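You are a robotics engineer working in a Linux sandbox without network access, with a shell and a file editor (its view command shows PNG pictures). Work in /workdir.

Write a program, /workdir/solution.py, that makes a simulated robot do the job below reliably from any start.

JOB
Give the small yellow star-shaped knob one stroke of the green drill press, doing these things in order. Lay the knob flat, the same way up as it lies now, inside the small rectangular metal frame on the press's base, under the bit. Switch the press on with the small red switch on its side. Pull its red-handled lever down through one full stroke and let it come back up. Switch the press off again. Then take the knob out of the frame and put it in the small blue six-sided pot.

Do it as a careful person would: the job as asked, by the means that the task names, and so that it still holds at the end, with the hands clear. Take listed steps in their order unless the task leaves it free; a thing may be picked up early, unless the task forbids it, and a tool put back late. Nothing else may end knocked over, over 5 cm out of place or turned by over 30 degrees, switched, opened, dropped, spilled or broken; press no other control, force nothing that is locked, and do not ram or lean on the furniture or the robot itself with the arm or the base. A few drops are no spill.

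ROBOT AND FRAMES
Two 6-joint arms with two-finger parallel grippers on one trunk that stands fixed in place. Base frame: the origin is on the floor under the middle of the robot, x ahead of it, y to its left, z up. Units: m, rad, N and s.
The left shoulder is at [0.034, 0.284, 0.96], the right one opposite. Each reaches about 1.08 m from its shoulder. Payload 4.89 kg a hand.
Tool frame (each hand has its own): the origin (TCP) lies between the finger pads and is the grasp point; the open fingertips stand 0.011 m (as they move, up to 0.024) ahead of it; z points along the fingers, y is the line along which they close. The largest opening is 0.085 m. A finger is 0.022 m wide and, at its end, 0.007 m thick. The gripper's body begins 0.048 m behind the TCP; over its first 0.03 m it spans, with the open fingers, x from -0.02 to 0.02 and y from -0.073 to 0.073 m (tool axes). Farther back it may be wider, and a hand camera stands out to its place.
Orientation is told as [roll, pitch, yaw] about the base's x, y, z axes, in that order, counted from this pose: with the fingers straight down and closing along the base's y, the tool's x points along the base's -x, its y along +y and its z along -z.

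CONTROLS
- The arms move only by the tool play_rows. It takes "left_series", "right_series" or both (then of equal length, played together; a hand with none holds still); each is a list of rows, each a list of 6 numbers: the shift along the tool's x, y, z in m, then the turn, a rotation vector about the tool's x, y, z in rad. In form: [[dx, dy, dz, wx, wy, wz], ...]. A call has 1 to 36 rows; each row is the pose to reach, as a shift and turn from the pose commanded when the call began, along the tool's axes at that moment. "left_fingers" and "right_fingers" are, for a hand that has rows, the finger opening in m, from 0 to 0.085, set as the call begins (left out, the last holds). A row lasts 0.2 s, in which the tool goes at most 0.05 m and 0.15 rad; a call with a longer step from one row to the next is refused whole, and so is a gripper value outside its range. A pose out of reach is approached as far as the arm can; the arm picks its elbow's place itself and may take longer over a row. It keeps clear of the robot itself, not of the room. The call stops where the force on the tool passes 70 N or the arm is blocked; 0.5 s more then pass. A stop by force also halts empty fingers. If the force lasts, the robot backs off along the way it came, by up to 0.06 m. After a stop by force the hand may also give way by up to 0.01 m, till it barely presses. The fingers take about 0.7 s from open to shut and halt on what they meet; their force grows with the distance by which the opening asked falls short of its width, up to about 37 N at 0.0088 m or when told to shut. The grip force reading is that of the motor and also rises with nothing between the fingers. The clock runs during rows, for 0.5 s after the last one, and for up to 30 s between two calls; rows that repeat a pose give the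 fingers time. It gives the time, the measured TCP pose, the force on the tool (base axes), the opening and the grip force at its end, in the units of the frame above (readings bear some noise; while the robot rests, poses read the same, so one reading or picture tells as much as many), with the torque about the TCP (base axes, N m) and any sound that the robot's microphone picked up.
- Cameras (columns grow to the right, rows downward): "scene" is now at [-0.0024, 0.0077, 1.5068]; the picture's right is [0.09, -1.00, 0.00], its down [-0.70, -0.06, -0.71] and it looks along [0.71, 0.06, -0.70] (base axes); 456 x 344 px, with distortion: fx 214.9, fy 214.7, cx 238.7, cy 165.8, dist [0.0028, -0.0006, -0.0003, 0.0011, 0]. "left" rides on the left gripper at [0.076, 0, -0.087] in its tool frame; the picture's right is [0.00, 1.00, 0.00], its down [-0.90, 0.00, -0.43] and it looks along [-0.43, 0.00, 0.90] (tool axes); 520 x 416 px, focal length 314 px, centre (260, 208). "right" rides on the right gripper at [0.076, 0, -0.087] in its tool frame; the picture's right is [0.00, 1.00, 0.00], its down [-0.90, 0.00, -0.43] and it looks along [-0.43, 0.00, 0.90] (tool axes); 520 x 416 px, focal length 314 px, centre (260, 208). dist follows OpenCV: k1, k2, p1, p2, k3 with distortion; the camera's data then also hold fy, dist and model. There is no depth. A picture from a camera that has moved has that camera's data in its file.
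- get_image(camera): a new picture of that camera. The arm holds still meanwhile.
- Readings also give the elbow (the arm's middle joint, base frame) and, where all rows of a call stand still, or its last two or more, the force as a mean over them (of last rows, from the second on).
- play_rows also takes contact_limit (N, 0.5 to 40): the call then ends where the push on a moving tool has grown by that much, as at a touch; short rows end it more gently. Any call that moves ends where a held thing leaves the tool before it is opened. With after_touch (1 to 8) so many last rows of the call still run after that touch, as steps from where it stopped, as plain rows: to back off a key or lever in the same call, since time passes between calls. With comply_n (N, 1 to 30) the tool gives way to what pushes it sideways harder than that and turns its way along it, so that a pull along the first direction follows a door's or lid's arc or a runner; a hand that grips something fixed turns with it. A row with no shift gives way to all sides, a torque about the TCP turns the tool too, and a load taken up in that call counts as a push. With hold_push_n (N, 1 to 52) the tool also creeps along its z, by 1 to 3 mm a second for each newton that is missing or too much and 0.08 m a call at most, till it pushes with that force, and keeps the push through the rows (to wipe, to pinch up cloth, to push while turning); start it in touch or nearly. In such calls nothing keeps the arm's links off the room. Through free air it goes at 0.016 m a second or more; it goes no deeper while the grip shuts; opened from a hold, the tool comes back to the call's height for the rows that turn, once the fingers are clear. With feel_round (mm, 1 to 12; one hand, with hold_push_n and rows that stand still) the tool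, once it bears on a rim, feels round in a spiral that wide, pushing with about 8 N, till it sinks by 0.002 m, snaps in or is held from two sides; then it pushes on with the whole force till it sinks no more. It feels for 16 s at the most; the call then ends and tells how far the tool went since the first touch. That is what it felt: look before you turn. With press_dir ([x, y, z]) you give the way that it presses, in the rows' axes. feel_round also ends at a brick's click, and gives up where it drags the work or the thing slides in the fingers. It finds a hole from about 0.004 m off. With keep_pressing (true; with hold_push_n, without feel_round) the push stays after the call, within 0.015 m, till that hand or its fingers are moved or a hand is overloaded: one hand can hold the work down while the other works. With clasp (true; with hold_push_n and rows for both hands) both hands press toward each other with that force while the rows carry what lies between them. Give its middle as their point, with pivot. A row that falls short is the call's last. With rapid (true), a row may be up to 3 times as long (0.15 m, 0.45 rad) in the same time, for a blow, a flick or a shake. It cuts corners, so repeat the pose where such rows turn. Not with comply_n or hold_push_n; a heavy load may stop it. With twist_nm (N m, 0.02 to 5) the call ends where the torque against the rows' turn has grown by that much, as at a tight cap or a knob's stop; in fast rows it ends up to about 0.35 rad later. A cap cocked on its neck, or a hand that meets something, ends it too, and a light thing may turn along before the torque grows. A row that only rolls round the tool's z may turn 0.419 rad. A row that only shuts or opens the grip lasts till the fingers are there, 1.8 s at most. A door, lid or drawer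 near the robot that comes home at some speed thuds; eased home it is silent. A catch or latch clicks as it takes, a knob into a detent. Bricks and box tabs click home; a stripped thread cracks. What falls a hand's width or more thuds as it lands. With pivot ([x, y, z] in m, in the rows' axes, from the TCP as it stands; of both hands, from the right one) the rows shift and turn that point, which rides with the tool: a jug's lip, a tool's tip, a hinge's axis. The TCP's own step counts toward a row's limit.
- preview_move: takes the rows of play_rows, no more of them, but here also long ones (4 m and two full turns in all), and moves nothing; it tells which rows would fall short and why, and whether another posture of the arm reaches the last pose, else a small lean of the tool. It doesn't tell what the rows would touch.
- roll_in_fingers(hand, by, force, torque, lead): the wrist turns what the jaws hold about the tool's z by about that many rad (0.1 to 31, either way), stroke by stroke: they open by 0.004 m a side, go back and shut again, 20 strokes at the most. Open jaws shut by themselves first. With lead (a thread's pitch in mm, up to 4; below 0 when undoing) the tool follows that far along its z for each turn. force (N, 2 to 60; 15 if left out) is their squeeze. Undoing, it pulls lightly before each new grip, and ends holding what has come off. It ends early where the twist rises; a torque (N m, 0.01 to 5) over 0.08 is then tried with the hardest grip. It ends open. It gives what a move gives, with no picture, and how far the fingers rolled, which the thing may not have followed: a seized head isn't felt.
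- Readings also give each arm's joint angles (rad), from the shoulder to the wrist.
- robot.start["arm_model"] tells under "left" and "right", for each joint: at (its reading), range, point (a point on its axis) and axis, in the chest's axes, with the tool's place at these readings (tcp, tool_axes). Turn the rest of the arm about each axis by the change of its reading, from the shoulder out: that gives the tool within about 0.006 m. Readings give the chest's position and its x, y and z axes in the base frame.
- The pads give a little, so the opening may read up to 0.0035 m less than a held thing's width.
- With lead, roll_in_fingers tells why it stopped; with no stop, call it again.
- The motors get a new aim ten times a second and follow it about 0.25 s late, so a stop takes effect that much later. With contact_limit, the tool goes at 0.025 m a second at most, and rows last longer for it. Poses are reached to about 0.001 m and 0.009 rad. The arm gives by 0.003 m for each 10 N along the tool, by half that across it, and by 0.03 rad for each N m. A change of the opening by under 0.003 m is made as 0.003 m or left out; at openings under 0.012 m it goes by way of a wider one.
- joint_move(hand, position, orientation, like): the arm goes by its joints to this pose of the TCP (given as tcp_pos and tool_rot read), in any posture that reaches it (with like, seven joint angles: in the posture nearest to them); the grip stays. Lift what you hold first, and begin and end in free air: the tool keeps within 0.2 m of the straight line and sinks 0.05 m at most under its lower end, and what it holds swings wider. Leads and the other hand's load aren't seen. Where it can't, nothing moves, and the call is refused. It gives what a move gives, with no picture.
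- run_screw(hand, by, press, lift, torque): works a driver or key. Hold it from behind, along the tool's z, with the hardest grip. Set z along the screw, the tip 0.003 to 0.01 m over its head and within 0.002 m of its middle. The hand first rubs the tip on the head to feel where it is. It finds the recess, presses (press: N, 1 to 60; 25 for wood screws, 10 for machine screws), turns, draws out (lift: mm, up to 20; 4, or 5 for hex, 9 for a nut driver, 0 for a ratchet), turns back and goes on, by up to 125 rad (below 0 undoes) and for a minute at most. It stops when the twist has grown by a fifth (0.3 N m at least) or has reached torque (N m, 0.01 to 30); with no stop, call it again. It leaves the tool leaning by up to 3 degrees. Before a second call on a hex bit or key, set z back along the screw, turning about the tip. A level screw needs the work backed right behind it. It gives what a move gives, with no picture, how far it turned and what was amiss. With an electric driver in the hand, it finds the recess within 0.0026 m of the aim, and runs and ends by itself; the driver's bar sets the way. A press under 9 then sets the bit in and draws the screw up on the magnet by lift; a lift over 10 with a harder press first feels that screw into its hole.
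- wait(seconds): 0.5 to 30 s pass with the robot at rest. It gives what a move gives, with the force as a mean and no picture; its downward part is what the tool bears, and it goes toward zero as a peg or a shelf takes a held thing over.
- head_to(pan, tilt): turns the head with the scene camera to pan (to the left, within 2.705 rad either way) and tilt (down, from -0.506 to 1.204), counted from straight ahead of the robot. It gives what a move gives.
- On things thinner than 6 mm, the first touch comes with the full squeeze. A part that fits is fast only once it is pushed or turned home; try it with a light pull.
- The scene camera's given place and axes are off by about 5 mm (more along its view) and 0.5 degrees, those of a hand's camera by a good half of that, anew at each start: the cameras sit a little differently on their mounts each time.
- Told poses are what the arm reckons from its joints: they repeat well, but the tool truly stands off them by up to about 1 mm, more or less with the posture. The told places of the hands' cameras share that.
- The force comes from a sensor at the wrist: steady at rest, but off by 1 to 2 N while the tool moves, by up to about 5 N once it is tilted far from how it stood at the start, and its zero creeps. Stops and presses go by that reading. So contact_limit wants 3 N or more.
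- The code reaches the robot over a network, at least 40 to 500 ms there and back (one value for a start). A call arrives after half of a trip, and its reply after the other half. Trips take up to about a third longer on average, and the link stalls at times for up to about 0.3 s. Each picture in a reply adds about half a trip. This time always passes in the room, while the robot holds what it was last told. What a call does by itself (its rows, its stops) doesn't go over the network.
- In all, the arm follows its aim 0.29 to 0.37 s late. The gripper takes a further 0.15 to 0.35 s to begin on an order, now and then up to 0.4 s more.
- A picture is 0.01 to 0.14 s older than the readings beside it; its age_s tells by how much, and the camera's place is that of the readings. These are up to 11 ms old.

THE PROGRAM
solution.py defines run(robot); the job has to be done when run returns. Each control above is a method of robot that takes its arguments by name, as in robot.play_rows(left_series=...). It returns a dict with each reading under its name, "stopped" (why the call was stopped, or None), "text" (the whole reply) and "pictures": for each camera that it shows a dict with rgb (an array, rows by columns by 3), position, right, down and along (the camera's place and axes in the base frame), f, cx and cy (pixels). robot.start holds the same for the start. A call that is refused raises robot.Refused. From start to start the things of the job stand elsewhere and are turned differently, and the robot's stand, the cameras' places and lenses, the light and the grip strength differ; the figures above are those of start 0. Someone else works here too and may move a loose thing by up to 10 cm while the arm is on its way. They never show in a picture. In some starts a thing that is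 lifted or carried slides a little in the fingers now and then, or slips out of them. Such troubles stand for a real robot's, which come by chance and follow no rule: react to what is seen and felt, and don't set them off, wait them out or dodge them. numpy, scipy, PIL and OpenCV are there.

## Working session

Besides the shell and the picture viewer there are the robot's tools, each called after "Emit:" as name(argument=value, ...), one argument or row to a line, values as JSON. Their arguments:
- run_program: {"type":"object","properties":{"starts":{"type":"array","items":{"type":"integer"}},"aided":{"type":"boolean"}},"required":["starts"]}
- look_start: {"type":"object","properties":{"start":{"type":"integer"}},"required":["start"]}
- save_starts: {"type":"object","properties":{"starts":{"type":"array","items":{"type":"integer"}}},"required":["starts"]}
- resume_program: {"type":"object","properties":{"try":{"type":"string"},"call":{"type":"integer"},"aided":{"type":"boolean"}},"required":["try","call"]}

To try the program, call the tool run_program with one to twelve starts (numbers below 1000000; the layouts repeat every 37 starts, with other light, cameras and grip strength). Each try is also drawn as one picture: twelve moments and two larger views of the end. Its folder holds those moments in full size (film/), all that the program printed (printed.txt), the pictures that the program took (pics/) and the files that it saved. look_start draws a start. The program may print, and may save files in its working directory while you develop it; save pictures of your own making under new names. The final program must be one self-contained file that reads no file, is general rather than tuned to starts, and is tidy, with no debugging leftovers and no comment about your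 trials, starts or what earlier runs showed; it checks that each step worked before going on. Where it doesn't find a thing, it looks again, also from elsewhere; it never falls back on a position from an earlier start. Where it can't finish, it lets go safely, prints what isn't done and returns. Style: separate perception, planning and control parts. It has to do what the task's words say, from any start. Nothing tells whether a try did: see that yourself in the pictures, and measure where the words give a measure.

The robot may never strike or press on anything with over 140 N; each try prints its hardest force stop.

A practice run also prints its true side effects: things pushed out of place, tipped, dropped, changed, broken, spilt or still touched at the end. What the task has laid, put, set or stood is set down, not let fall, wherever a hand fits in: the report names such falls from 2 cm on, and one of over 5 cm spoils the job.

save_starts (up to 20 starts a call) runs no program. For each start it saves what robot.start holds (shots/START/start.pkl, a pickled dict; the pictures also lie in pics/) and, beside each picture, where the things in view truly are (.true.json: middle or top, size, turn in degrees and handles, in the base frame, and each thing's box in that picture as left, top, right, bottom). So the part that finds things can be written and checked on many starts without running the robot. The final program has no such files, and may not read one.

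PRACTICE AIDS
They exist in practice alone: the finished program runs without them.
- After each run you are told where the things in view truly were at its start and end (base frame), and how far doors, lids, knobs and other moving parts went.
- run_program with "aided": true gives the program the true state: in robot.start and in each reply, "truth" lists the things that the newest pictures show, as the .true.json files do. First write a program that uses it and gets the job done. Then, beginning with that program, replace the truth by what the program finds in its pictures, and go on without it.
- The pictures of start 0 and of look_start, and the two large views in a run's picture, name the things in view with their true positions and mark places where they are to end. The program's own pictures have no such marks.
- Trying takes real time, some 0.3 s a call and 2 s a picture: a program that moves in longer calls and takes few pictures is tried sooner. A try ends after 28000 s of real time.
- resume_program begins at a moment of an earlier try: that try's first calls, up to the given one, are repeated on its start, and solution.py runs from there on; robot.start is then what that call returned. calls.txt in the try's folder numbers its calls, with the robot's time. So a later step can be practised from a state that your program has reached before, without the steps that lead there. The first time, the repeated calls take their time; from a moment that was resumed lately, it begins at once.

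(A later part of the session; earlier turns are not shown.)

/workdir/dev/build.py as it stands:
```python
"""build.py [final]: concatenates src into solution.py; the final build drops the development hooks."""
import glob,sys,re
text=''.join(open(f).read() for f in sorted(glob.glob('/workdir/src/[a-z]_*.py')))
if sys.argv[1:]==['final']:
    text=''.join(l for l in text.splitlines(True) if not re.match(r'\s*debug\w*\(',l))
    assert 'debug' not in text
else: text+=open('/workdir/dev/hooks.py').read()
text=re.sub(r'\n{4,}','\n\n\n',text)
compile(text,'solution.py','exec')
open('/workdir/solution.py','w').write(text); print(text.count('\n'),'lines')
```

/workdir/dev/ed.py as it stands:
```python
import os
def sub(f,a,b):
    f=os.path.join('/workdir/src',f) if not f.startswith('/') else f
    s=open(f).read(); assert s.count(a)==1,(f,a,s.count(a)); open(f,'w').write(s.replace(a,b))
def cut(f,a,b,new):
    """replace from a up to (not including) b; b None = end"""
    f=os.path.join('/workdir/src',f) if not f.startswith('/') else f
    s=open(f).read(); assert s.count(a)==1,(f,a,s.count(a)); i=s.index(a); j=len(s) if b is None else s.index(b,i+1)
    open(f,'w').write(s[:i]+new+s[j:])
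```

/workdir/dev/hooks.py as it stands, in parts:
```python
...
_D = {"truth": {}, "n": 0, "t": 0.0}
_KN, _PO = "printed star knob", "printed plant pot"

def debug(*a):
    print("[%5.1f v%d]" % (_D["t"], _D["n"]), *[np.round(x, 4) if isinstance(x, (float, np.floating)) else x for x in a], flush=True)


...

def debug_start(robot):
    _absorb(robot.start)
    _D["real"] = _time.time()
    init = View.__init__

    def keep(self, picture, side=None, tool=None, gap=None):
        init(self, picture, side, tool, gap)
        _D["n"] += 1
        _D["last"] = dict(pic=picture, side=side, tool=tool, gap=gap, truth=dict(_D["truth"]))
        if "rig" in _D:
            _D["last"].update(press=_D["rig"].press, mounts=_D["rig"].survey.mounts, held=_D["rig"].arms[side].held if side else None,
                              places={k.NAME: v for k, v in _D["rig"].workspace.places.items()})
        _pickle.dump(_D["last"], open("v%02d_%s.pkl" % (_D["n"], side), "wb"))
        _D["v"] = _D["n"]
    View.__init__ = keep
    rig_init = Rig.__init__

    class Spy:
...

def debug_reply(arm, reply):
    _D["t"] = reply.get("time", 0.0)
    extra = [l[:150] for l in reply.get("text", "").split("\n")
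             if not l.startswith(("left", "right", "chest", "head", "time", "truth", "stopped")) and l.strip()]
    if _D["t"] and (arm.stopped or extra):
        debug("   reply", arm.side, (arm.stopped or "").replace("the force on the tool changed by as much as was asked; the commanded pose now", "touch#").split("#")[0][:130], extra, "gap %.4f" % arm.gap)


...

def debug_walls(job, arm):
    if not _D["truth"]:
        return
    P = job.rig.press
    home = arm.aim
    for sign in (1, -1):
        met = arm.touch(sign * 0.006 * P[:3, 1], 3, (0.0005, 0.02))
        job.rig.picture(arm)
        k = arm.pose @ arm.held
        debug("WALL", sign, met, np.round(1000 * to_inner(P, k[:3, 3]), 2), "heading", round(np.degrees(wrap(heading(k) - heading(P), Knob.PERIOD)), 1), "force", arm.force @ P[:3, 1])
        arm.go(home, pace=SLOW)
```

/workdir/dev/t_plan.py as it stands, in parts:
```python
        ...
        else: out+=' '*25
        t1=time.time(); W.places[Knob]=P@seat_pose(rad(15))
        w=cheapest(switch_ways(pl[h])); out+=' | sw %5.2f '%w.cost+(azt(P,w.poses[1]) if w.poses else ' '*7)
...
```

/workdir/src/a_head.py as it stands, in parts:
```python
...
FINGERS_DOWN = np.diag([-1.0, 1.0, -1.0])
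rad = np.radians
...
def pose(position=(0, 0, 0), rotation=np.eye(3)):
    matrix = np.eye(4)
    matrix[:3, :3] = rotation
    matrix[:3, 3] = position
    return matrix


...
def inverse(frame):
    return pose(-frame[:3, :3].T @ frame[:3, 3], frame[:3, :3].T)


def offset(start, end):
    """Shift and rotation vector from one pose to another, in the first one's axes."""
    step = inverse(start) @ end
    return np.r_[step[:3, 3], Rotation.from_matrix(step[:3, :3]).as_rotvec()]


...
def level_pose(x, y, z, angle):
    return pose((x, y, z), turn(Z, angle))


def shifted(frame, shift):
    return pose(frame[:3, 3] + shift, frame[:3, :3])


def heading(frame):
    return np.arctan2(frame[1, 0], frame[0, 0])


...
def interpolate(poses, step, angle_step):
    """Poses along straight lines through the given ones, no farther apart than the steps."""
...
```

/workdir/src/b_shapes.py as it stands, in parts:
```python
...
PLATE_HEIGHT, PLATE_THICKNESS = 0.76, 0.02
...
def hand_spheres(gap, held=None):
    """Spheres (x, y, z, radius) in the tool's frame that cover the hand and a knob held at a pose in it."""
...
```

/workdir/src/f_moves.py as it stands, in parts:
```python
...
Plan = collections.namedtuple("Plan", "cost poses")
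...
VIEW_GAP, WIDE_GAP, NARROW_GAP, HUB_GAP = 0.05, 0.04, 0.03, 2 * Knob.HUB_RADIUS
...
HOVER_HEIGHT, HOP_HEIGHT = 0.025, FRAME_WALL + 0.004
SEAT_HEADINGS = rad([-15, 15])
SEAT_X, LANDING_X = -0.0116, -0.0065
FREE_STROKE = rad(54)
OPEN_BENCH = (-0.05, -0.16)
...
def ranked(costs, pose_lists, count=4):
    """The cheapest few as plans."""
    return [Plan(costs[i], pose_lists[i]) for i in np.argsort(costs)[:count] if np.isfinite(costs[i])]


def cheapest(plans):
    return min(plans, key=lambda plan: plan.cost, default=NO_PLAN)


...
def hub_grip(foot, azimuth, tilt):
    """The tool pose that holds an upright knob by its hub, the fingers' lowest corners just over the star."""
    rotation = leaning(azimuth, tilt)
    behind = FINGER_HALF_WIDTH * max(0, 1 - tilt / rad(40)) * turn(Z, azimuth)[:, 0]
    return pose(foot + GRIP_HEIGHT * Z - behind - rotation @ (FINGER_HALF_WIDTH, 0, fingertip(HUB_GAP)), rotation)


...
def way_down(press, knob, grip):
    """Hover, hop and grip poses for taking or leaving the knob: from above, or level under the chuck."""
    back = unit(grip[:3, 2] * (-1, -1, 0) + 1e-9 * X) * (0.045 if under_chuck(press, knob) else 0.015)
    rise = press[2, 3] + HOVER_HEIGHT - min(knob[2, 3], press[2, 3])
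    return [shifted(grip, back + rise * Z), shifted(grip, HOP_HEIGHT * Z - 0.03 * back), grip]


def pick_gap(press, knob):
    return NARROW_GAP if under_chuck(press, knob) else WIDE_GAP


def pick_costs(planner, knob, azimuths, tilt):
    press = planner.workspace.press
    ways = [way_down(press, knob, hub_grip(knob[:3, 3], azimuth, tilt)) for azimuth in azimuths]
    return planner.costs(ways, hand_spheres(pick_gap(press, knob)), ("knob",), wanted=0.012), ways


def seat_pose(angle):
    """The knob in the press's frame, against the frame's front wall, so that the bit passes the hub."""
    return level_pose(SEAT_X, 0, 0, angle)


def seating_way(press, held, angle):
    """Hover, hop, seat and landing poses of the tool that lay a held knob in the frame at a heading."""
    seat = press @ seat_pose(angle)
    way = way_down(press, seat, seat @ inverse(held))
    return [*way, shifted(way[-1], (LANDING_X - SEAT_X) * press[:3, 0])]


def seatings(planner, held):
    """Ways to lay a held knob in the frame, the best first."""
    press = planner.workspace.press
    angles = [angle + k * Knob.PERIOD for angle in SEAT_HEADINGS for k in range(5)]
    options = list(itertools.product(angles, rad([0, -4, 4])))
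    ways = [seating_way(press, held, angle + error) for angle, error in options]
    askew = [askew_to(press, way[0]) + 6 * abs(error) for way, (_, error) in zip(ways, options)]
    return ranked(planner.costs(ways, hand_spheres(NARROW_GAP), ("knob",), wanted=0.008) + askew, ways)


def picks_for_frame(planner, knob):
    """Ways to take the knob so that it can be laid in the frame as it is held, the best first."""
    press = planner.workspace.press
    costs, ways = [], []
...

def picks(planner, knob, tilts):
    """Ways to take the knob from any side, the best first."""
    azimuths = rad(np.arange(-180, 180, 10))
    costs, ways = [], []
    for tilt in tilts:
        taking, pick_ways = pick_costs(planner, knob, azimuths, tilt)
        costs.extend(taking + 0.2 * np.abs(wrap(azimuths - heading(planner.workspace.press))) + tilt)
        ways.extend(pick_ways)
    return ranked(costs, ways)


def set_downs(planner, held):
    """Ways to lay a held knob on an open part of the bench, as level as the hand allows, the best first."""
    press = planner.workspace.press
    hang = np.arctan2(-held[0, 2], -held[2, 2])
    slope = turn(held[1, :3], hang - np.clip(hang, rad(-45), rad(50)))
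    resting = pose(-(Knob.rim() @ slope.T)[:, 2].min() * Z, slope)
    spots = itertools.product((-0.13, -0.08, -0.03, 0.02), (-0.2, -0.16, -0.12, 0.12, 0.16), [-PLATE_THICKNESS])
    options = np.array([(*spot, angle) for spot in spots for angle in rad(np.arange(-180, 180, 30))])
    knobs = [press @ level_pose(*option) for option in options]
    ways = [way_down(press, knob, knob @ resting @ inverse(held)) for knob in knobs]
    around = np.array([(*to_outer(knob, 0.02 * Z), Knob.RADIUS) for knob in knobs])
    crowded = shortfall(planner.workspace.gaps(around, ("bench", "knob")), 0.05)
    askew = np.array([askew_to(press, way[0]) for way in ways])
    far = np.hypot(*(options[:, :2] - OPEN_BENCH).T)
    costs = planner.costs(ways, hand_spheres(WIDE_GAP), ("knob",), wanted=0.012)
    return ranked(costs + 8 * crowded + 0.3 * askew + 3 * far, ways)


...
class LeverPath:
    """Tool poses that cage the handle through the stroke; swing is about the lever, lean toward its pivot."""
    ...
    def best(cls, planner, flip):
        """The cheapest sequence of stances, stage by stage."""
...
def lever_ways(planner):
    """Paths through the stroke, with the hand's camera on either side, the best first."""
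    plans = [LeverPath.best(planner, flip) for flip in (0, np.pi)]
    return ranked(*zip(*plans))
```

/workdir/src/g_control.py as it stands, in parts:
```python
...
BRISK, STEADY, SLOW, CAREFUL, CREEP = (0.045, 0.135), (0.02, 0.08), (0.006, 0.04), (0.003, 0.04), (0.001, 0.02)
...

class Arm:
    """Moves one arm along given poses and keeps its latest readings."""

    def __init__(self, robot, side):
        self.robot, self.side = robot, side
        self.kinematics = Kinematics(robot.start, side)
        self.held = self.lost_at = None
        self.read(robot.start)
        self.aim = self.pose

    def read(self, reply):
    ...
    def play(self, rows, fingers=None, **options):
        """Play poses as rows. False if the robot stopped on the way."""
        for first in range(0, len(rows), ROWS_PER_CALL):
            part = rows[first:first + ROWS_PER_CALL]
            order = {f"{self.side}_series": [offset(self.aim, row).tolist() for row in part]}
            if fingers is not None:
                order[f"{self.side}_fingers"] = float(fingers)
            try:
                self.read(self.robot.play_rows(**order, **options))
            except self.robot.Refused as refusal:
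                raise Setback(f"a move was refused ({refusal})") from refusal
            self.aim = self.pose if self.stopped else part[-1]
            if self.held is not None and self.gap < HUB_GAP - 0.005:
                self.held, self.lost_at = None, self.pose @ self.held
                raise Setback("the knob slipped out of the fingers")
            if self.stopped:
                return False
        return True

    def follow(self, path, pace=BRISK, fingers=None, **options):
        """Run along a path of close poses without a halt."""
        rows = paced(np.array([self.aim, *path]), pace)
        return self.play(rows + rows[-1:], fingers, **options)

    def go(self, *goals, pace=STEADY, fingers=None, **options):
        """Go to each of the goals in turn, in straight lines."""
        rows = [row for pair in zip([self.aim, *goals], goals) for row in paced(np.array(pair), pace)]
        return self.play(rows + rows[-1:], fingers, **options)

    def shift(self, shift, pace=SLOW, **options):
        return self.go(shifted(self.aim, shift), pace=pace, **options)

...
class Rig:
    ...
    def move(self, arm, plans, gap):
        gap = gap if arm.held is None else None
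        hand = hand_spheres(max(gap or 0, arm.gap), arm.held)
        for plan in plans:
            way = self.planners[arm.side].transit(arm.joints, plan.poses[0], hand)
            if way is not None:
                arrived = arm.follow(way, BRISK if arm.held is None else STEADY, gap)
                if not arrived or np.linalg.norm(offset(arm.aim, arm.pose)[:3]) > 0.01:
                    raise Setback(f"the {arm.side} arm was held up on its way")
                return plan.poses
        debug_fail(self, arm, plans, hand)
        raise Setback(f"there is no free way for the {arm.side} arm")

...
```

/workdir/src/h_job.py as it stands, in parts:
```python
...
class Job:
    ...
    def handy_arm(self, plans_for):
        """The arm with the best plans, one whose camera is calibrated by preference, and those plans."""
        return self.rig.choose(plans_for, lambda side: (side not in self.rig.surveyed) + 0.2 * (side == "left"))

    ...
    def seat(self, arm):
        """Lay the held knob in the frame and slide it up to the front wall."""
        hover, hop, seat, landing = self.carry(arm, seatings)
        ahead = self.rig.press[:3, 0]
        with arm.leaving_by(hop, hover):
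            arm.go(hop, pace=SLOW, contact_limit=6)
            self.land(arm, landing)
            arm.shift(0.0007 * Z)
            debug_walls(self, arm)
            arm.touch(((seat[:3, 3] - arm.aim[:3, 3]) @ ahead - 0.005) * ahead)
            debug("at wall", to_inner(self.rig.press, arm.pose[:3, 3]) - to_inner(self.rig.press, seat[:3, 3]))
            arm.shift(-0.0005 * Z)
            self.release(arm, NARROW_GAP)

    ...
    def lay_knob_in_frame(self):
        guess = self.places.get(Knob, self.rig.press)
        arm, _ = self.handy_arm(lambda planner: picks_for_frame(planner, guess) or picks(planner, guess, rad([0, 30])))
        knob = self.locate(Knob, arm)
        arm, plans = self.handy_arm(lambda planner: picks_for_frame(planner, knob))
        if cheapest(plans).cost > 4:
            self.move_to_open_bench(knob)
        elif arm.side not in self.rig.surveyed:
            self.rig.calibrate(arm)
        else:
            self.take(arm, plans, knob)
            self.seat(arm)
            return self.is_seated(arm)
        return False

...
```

```bash
cd /workdir/dev && python - <<'EOF'
from ed import *
s=open('hooks.py').read()
s=s.replace('''for x in a], flush=True)''','''for x in a], flush=True, file=_LOG)''').replace('_KN, _PO =','_LOG = None\n_KN, _PO =')
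s=s.replace('''def debug_start(robot):
''','''def debug_start(robot):
    global _LOG, print
    _LOG = open("log.txt", "w")
    plain = print

    def print(*a, **k):
        plain(*a, **k)
        if "file" not in k:
            plain("PRINT", *a, file=_LOG, flush=True)
''')
s=s.replace('''def debug_reply(arm, reply):
''','''def debug_aim(arm, last):
    if arm.stopped:
        _D.setdefault("stoptext", debug("STOPTEXT", arm.stopped) if "stoptext" not in _D else 0)
    debug("   aim", arm.side, np.round(1000 * offset(last, arm.pose), 1), "stopped" if arm.stopped else "")


def debug_reply(arm, reply):
''')
i=s.index('def debug_walls'); s=s[:i]
open('hooks.py','w').write(s)
sub('h_job.py','            debug_walls(self, arm)\n','')
sub('g_control.py','            self.aim = self.pose if self.stopped else part[-1]\n','            debug_aim(self, part[-1])\n            self.aim = self.pose if self.stopped else part[-1]\n')
# heading is free
cut('f_moves.py','def seat_pose','def picks(','''def seating_way(press, held, angle):
    """Hover, hop, seat and landing poses of the tool that lay a held knob in the frame at a heading.

    The seat is against the frame's front wall: there the bit passes the hub and the lever has its full stroke.
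    """
    seat = press @ level_pose(SEAT_X, 0, 0, angle)
    way = way_down(press, seat, seat @ inverse(held))
    return [*way, shifted(way[-1], (LANDING_X - SEAT_X) * press[:3, 0])]


def seatings(planner, held):
    """Ways to lay a held knob in the frame, the best first."""
    press = planner.workspace.press
    facing = heading(inverse(held) @ pose(rotation=FINGERS_DOWN))
    bearings = rad(np.arange(-60, 61, 10))
    ways = [seating_way(press, held, bearing - facing) for bearing in bearings]
    return ranked(planner.costs(ways, hand_spheres(NARROW_GAP), ("knob",), wanted=0.008) + np.abs(bearings), ways)


''')
cut('f_moves.py','def picks(','def set_downs','''def picks(planner, knob, tilts):
    """Ways to take the knob from any side with one of the tilts, the best first."""
    press = planner.workspace.press
    options = np.array(list(itertools.product(rad(np.arange(-180, 180, 10)), tilts)))
    ways = [way_down(press, knob, hub_grip(knob[:3, 3], heading(press) + bearing, tilt)) for bearing, tilt in options]
    costs = planner.costs(ways, hand_spheres(pick_gap(press, knob)), ("knob",), wanted=0.012)
    return ranked(costs + np.abs(options) @ (0.2, 1), ways)


def picks_for_frame(planner, knob):
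    """Ways to take the knob, the best first; their cost includes laying it in the frame as it is then held."""
    plans = []
    for tilt in rad([42, 46, 50, 55]):
        laying = cheapest(seatings(planner, inverse(hub_grip(np.zeros(3), 0.0, tilt))))
        plans += [Plan(plan.cost - tilt + laying.cost, plan.poses) for plan in picks(planner, knob, [tilt])]
    return best_of(plans)


''')
cut('f_moves.py','def pick_costs','def seating_way','')
sub('f_moves.py','SEAT_HEADINGS = rad([-15, 15])\n','')
sub('f_moves.py','def cheapest(plans)','''def best_of(plans):
    return ranked([plan.cost for plan in plans], [plan.poses for plan in plans])


def cheapest(plans)''')
sub('f_moves.py','''    plans = [LeverPath.best(planner, flip) for flip in (0, np.pi)]
    return ranked(*zip(*plans))
''','''    return best_of([LeverPath.best(planner, flip) for flip in (0, np.pi)])
''')
sub('t_plan.py'.join(['/workdir/dev/','']),"P@seat_pose(rad(15))","P@level_pose(SEAT_X,0,0,0)")
EOF
python t_plan.py | grep -v array | cut -c1-70 | paste - - | cat -n | awk '{$1=$1-1; print}'; cd .. ; python dev/build.py
```

```text
0 left pick 1.76 0/55 seat 0.52 -30/55 | sw 0.31 -90/30 | lev right pick 0.00 0/42 seat 0.00 0/42 | sw 2.45 -90/60 | lev
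1 left pick 0.00 0/50 seat 0.00 0/50 | sw 0.13 -90/50 | lev right pick 0.00 0/42 seat 0.00 0/42 | sw inf | lev
2 left pick 1.39 0/50 seat 0.36 -20/50 | sw 0.31 -90/30 | lev right pick 0.00 0/42 seat 0.00 0/42 | sw 2.45 -90/60 | lev
3 left pick 0.14 -40/42 seat 0.00 0/42 | sw 0.31 -90/30 | lev right pick 0.11 30/50 seat 0.00 0/50 | sw 2.54 -66/60 | lev
4 left pick inf | sw 0.13 -90/50 | lev right pick 0.83 20/50 seat 0.04 0/50 | sw 0.35 -90/30 | lev
5 left pick 4.39 -140/46 seat 0.07 0/46 | sw 0.31 -90/30 | lev right pick 0.00 0/42 seat 0.00 0/42 | sw 2.24 -114/30 | lev
6 left pick 0.48 -60/46 seat 0.17 -10/46 | sw 0.31 -90/30 | lev right pick 0.16 0/42 seat 0.16 0/42 | sw 1.77 -66/50 | lev
7 left pick 0.00 0/42 seat 0.00 0/42 | sw 0.31 -90/30 | lev right pick 0.00 0/42 seat 0.00 0/42 | sw 2.94 -66/60 | lev
8 left pick 0.46 -30/42 seat 0.11 0/42 | sw 0.13 -90/50 | lev right pick 0.11 0/42 seat 0.11 0/42 | sw 0.33 -90/30 | lev
9 left pick 0.00 0/42 seat 0.00 0/42 | sw 0.31 -90/30 | lev right pick 0.00 0/42 seat 0.00 0/42 | sw 2.54 -66/60 | lev
10 left pick 0.07 -20/42 seat 0.00 0/42 | sw 0.31 -90/30 | lev right pick 0.00 0/42 seat 0.00 0/42 | sw 1.77 -66/50 | lev
11 left pick 0.04 -10/42 seat 0.01 0/42 | sw 0.31 -90/30 | lev right pick 0.00 0/42 seat 0.00 0/42 | sw 0.78 -90/50 | lev
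12 left pick 0.03 -10/42 seat 0.00 0/42 | sw 0.31 -90/30 | lev right pick 0.00 0/42 seat 0.00 0/42 | sw 1.80 -66/50 | lev
13 left pick 1.85 -170/46 seat 0.06 0/46 | sw 0.31 -90/30 | lev right pick 0.00 0/42 seat 0.00 0/42 | sw 2.45 -90/60 | lev
14 left pick 0.23 -20/42 seat 0.16 0/42 | sw 0.31 -90/30 | lev right pick 0.16 0/42 seat 0.16 0/42 | sw 2.54 -66/60 | lev
15 left pick 0.02 0/42 seat 0.00 0/42 | sw 0.31 -90/30 | lev right pick 0.00 0/55 seat 0.00 0/55 | sw 1.42 -90/50 | lev
16 left pick inf | sw 0.13 -90/50 | lev right pick 4.25 -20/46 seat 1.54 -30/46 | sw 0.26 -90/40 | lev
17 left pick 4.96 -10/50 seat 0.00 0/50 | sw 0.13 -90/50 | lev right pick 2.13 50/42 seat 0.00 0/42 | sw inf | lev
18 left pick 0.82 0/50 seat 0.00 0/50 | sw 0.13 -90/50 | lev right pick 1.91 0/55 seat 0.00 0/55 | sw inf | lev
19 left pick inf | sw 0.31 -90/30 | lev right pick 1.36 -60/46 seat 0.35 -20/46 | sw 2.50 -66/60 | lev
20 left pick 1.65 -120/50 seat 0.39 0/50 | sw 0.31 -90/30 | lev right pick 0.00 0/42 seat 0.00 0/42 | sw 3.17 -102/30 | lev
21 left pick inf | sw 0.13 -90/50 | lev right pick 3.01 -30/42 seat 0.00 0/42 | sw inf | lev
22 left pick 1.22 -30/55 seat 0.65 -20/55 | sw 0.31 -90/30 | lev right pick 0.00 0/42 seat 0.00 0/42 | sw 2.45 -90/60 | lev
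23 left pick 0.03 -10/42 seat 0.00 0/42 | sw 0.31 -90/30 | lev right pick 0.00 0/42 seat 0.00 0/42 | sw 2.55 -66/60 | lev
24 left pick 4.61 -140/46 seat 0.06 0/46 | sw 0.31 -90/30 | lev right pick 0.07 -20/42 seat 0.00 0/42 | sw 2.24 -114/30 | lev
25 left pick 3.54 -150/42 seat 0.14 0/42 | sw 0.31 -90/30 | lev right pick 0.21 -20/42 seat 0.14 0/42 | sw 2.94 -66/60 | lev
26 left pick 0.00 0/42 seat 0.00 0/42 | sw 0.31 -90/30 | lev right pick 0.00 0/46 seat 0.00 0/46 | sw 2.55 -66/60 | lev
27 left pick inf | sw 0.37 -90/40 | lev right pick 0.90 0/42 seat 0.90 50/42 | sw 1.87 -114/30 | lev
28 left pick 0.00 0/46 seat 0.00 0/46 | sw 0.70 -78/60 | lev right pick 0.00 0/46 seat 0.00 0/46 | sw inf | lev
29 left pick inf | sw 0.31 -90/30 | lev right pick 0.10 -30/50 seat 0.00 0/50 | sw 3.14 -102/30 | lev
30 left pick 0.27 -40/46 seat 0.04 0/46 | sw 0.31 -90/30 | lev right pick 0.00 0/42 seat 0.00 0/42 | sw 2.54 -66/60 | lev
31 left pick inf | sw 0.31 -90/30 | lev right pick 0.24 -50/55 seat 0.00 0/55 | sw 1.80 -66/50 | lev
32 left pick 0.17 -40/42 seat 0.00 0/42 | sw 0.31 -90/30 | lev right pick 0.00 0/42 seat 0.00 0/42 | sw 2.54 -66/60 | lev
33 left pick 0.88 0/50 seat 0.30 -10/50 | sw 0.31 -90/30 | lev right pick 0.00 0/42 seat 0.00 0/42 | sw 2.55 -66/60 | lev
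34 left pick inf | sw 0.37 -90/40 | lev right pick 0.97 -20/42 seat 0.90 50/42 | sw 1.88 -114/30 | lev
35 left pick 0.03 -10/50 seat 0.00 0/50 | sw 0.13 -90/50 | lev right pick 0.00 0/42 seat 0.00 0/42 | sw 3.95 -78/30 | lev
36 left pick 1.55 -10/55 seat 0.51 -20/55 | sw 0.31 -90/30 | lev right pick 0.00 0/42 seat 0.00 0/42 | sw 2.55 -66/60 | lev
1913 lines
```

Emit:
run_program(
  starts=[3],
  aided=true,
)

```text
start 3: the program ran to its end; ended at 217 s after 76 calls; force stops 0; side effects: none; picture: runs/012_start3/film.png
truly, at the start (base frame, m): printed star knob middle [0.728, -0.034, 0.752], turned 104.0 degrees; drill press jig top [0.682, 0.074, 0.76], turned -45.0 degrees; drill press power switch middle [0.713, 0.159, 0.935], slid to 0.0 (shut 0.0, open 0.014); drill press lever middle [0.711, 0.033, 1.029], turned to -0.0 degrees (shut 0.0, open 78.0); printed plant pot middle [0.533, 0.048, 0.768], turned 163.0 degrees; drill press ram middle [0.683, 0.075, 0.943], slid to -0.0 (shut 0.0, open 0.055)
truly, at the end (base frame, m): printed star knob middle [0.537, 0.05, 0.756], turned 106.0 degrees; drill press jig top [0.682, 0.074, 0.76], turned -45.0 degrees; drill press power switch middle [0.713, 0.159, 0.935], slid to 0.0 (shut 0.0, open 0.014); drill press lever middle [0.711, 0.033, 1.029], turned to -0.0 degrees (shut 0.0, open 78.0); printed plant pot middle [0.536, 0.05, 0.768], turned 162.0 degrees; filament spool middle [0.282, 0.962, 0.71], turned -39.0 degrees; filament spool middle [0.351, 0.893, 0.71], turned -83.0 degrees
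truly, parts that move: drill press power switch slides from 0 (shut) to 14 (open) mm: 0 at the start, 0 to 14 on the way, 0 at the end; drill press lever turns from 0 (shut) to 78 (open) degrees: -0 at the start, -0 to 76.6 on the way, -0 at the end; drill press ram slides from 0 (shut) to 55 (open) mm: -0 at the start, -0 to 53.5 on the way, -0 at the end; red model car front wheels turns from 0 (shut) to 360 (open) degrees: -0 at the start, -0 to -0 on the way, -0 at the end; drill press chuck turns from 0 (shut) to 360 (open) degrees: 0 at the start, 0 to 152523 on the way, 152523 at the end; disc sander disc turns from 0 (shut) to 360 (open) degrees: 0 at the start, 0 to 0 on the way, 0 at the end; red model car rear wheels turns from 0 (shut) to 360 (open) degrees: -0 at the start, -0 to -0 on the way, -0 at the end
Setback: the right arm was held up on its way.
Setback: the right arm was held up on its way.
The job is done.
```

```bash
cd /workdir && grep -E "aim|STEP|STOPTEXT|PRINT" runs/012_start3/log.txt | cut -c1-420
```

```text
[  0.0 v1] STEP lay the knob in the frame
[  7.3 v1]    aim left [ 0.9 -0.1 -1.  -4.  -2.  -1.6] 
[ 10.4 v1]    aim right [-0.4  0.4 -0.6 -1.8 -4.4  0.7] 
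[ 14.8 v2]    aim right [-0.5  0.8 -0.2  0.7 -1.1  2.4] 
[ 19.3 v3]    aim right [-0.9 -0.4 -0.5 -2.9 -3.5 -3.1] 
[ 24.2 v4]    aim right [ 0.3 -0.8 -0.5  3.3 -0.9 -1.9] 
[ 27.1 v5]    aim right [ 0.3 -0.6 -0.2 -0.5 -4.  -0.1] 
[ 32.2 v6]    aim right [-0.7 -0.3  0.   0.4 -1.3 -3. ] 
[ 36.4 v7]    aim right [-1.1 -0.3  0.   0.4 -1.3 -3. ] 
[ 39.0 v7]    aim right [-1.1 -0.3  0.   0.4 -1.3 -3. ] 
[ 41.3 v7]    aim right [-0.3 -0.1  0.1  0.4 -1.3 -3. ] 
[ 44.2 v7]    aim right [-0.2  0.3  0.1 -1.1  0.   2.4] 
[ 48.2 v8]    aim right [-0.2  0.3 -0.1 -2.7  0.   1.1] 
[ 49.9 v8]    aim right [-1.2  0.1  0.1 -2.7  0.   1.1] 
[ 52.9 v8] STOPTEXT stopped in row 11 (right hand): the force on the tool changed by as much as was asked; the commanded pose now lies on the row's line, as far along as the tool got
[ 52.9 v8]    aim right [-4.8 -0.2 -2.9 -1.1 -2.   2.4] stopped
[ 54.7 v8]    aim right [ 0.5  0.   0.4 -1.5  2.  -1.3] 
[ 57.3 v8]    aim right [-3.2  0.4  4.6  0.5  2.  -1.3] stopped
[ 59.0 v8]    aim right [-0.4  0.1 -0.4 -2.   0.   0. ] 
[ 61.5 v8]    aim right [-0.4  0.1 -0.4 -2.   0.   0. ] 
[ 63.9 v8]    aim right [ 0.7  0.  -0.3 -1.1  0.   2.4] 
[ 67.2 v8]    aim right [ 0.3  0.4  0.1  4.9 -3.   1.7] 
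[ 67.2 v9] STEP switch the press on
[ 74.1 v9]    aim right [-0.9 -0.4  1.2 -5.   0.  -1.4] 
[ 79.5 v9]    aim left [ 1.6 -0.3  2.5 -1.5  3.6 -2.7] 
[ 83.8 v10]    aim left [ 1.7  0.2  2.8  0.5  3.6 -2.7] 
[ 86.5 v10]    aim left [ 2.   1.   3.1 -4.5  3.6 -4.4] 
[ 88.9 v10]    aim left [ 1.8 10.4  3.2 -4.5  3.6 -4.4] stopped
[ 90.8 v10]    aim left [-0.1 -1.1 -0.8  4.5 -1.4  4.3] 
[ 93.3 v10]    aim left [-0.1 -0.9 -0.3  4.5 -1.4  4.3] 
[ 93.3 v11] STEP pull the lever
[ 99.7 v11]    aim left [-3.3  0.4 -0.9  0.  -2.   8.4] 
[105.9 v11]    aim right [ 3.7  0.4  0.2  1.3  1.5 -2.7] 
[110.3 v12]    aim right [ 4.3  0.3 -0.  -0.7  1.5 -2.7] 
[115.2 v12]    aim right [ 1.4  3.1  1.4 -3.7  2.7 -2.5] 
[122.7 v12]    aim right [-2.2 21.4 -4.2 -5.5 19.3 68.1] stopped
[129.4 v13]    aim right [  1.4  -3.3  -0.1  -3.7  -5.6 -15.1] 
[131.6 v13]    aim right [  2.7  -3.9   0.7  -3.7  -5.6 -15.1] 
[131.6 v14] STEP switch the press off
[138.3 v14]    aim right [  1.   -1.   15.1 -14.   -7.    1.6] 
PRINT Setback: the right arm was held up on its way.
[143.8 v14]    aim left [ 0.3 -4.8  0.2  5.5 -0.4  9.5] 
[148.1 v15]    aim left [ 0.8 -4.7 -0.2  4.5  0.6  7.7] 
[150.7 v15]    aim left [ 0.1 -5.7  0.7  9.5 -0.4  7.7] 
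[153.8 v15]    aim left [  0.1 -10.8   0.4  16.5  -0.3   9.5] stopped
[155.4 v15]    aim left [  0.2   0.8   0.4 -15.5   5.6  -2.6] 
[157.9 v15]    aim left [  0.3  -0.1   0.  -15.    5.6  -1.8] 
[157.9 v16] STEP put the knob in the pot
[164.2 v16]    aim left [  5.7   0.1  -1.2  -2.  -16.   -3.6] 
[170.2 v16]    aim right [ -1.2   0.4   3.4 -13.5  -5.   -1.8] 
[175.6 v17]    aim right [  0.3  -1.    2.7  12.9 -13.6  -3. ] 
[178.5 v18]    aim right [  0.6  -1.7   2.6   7.2 -13.8  -0.9] 
[183.1 v19]    aim right [ -0.3  -1.6   2.7   7.2 -11.8  -1. ] 
[185.8 v19]    aim right [ -0.4  -0.7   2.5   4.8 -11.8  -0.2] 
[188.2 v19]    aim right [  0.3  -1.9   2.4   7.2 -11.8  -1. ] 
[191.4 v19]    aim right [  1.5  -1.1   3.3  13.  -12.3  -1.7] 
[197.9 v20]    aim right [  0.9  -2.8   3.4  13.  -12.3  -1.7] 
[200.2 v21]    aim right [  0.8  -2.7   3.8  13.  -12.3  -1.7] 
[202.7 v21]    aim right [  1.2  -1.9   3.8  13.  -12.3  -1.7] 
[204.9 v21]    aim right [  1.8  -1.    3.7  13.  -12.3  -1.7] 
[208.8 v21]    aim right [ 0.1 -0.5  4.   7.6  9.1  5.1] 
[208.8 v22] STEP move the hands clear
[217.1 v22]    aim right [  0.6  -0.6  14.8 -16.   -7.   -0.5] 
PRINT Setback: the right arm was held up on its way.
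PRINT The job is done.
```

```bash
cd /workdir/dev && python - <<'EOF'
from ed import *
sub('g_control.py','            self.aim = self.pose if self.stopped else part[-1]\n','            self.aim = nearest_on([self.aim, *part], self.pose) if self.stopped else part[-1]\n')
sub('g_control.py','''class Arm:
    """Moves one arm along given poses and keeps its latest readings."""
''','''def nearest_on(rows, tool):
    """The pose on the lines through rows that is nearest to a tool pose."""
    path = interpolate(rows, 0.0002, 0.002)
    misses = (path - tool)[:, :3] * (0.02, 0.02, 0.02, 1)
    return path[(misses ** 2).sum((1, 2)).argmin()]


class Arm:
    """Moves one arm along given poses. It keeps its latest readings and its aim, the pose last commanded."""
''')
sub('g_control.py','''    def shift(self''','''    def settle(self):
        """In free air: make up for what the commanded pose has drifted from the aim. False if that is a lot."""
        goal, error = self.aim, offset(self.aim, self.pose)
        turned, drift = np.linalg.norm(error[3:]) > 0.012, np.linalg.norm(error[:3])
        if turned or drift > 0.0017:
            self.aim = self.pose if turned else self.aim @ pose(error[:3])
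            return drift < 0.02 and self.go(goal, pace=SLOW, contact_limit=8)
        return True

    def shift(self''')
sub('g_control.py','''                arrived = arm.follow(way, BRISK if arm.held is None else STEADY, gap)
                if not arrived or np.linalg.norm(offset(arm.aim, arm.pose)[:3]) > 0.01:
''','''                if not (arm.follow(way, BRISK if arm.held is None else STEADY, gap) and arm.settle()):
''')
sub('h_job.py','''        if cheapest(plans).cost > 4:
''','''        in_the_open = self.rig.press @ pose((*OPEN_BENCH, -PLATE_THICKNESS))
        _, easy_plans = self.handy_arm(lambda planner: picks_for_frame(planner, in_the_open))
        debug("pick", arm.side, cheapest(plans).cost, cheapest(easy_plans).cost)
        if not plans or plans[0].cost > cheapest(easy_plans).cost + 2.5:
''')
s=open('hooks.py').read()
s=s.replace('''    if arm.stopped:
        _D.setdefault("stoptext", debug("STOPTEXT", arm.stopped) if "stoptext" not in _D else 0)
    debug("   aim", arm.side, np.round(1000 * offset(last, arm.pose), 1), "stopped" if arm.stopped else "")
''','''    e = offset(last, arm.pose)
    if not arm.stopped and (np.linalg.norm(e[:3]) > 0.0017 or np.linalg.norm(e[3:]) > 0.01):
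        debug("   aim", arm.side, np.round(1000 * e, 1))
''').replace('''    if _D["t"] and (arm.stopped or extra):''','''    if _D["t"] and ((arm.stopped and "as much as was asked" not in arm.stopped) or extra):''')
open('hooks.py','w').write(s)
EOF
cd .. ; python dev/build.py
```

```text
1931 lines
```

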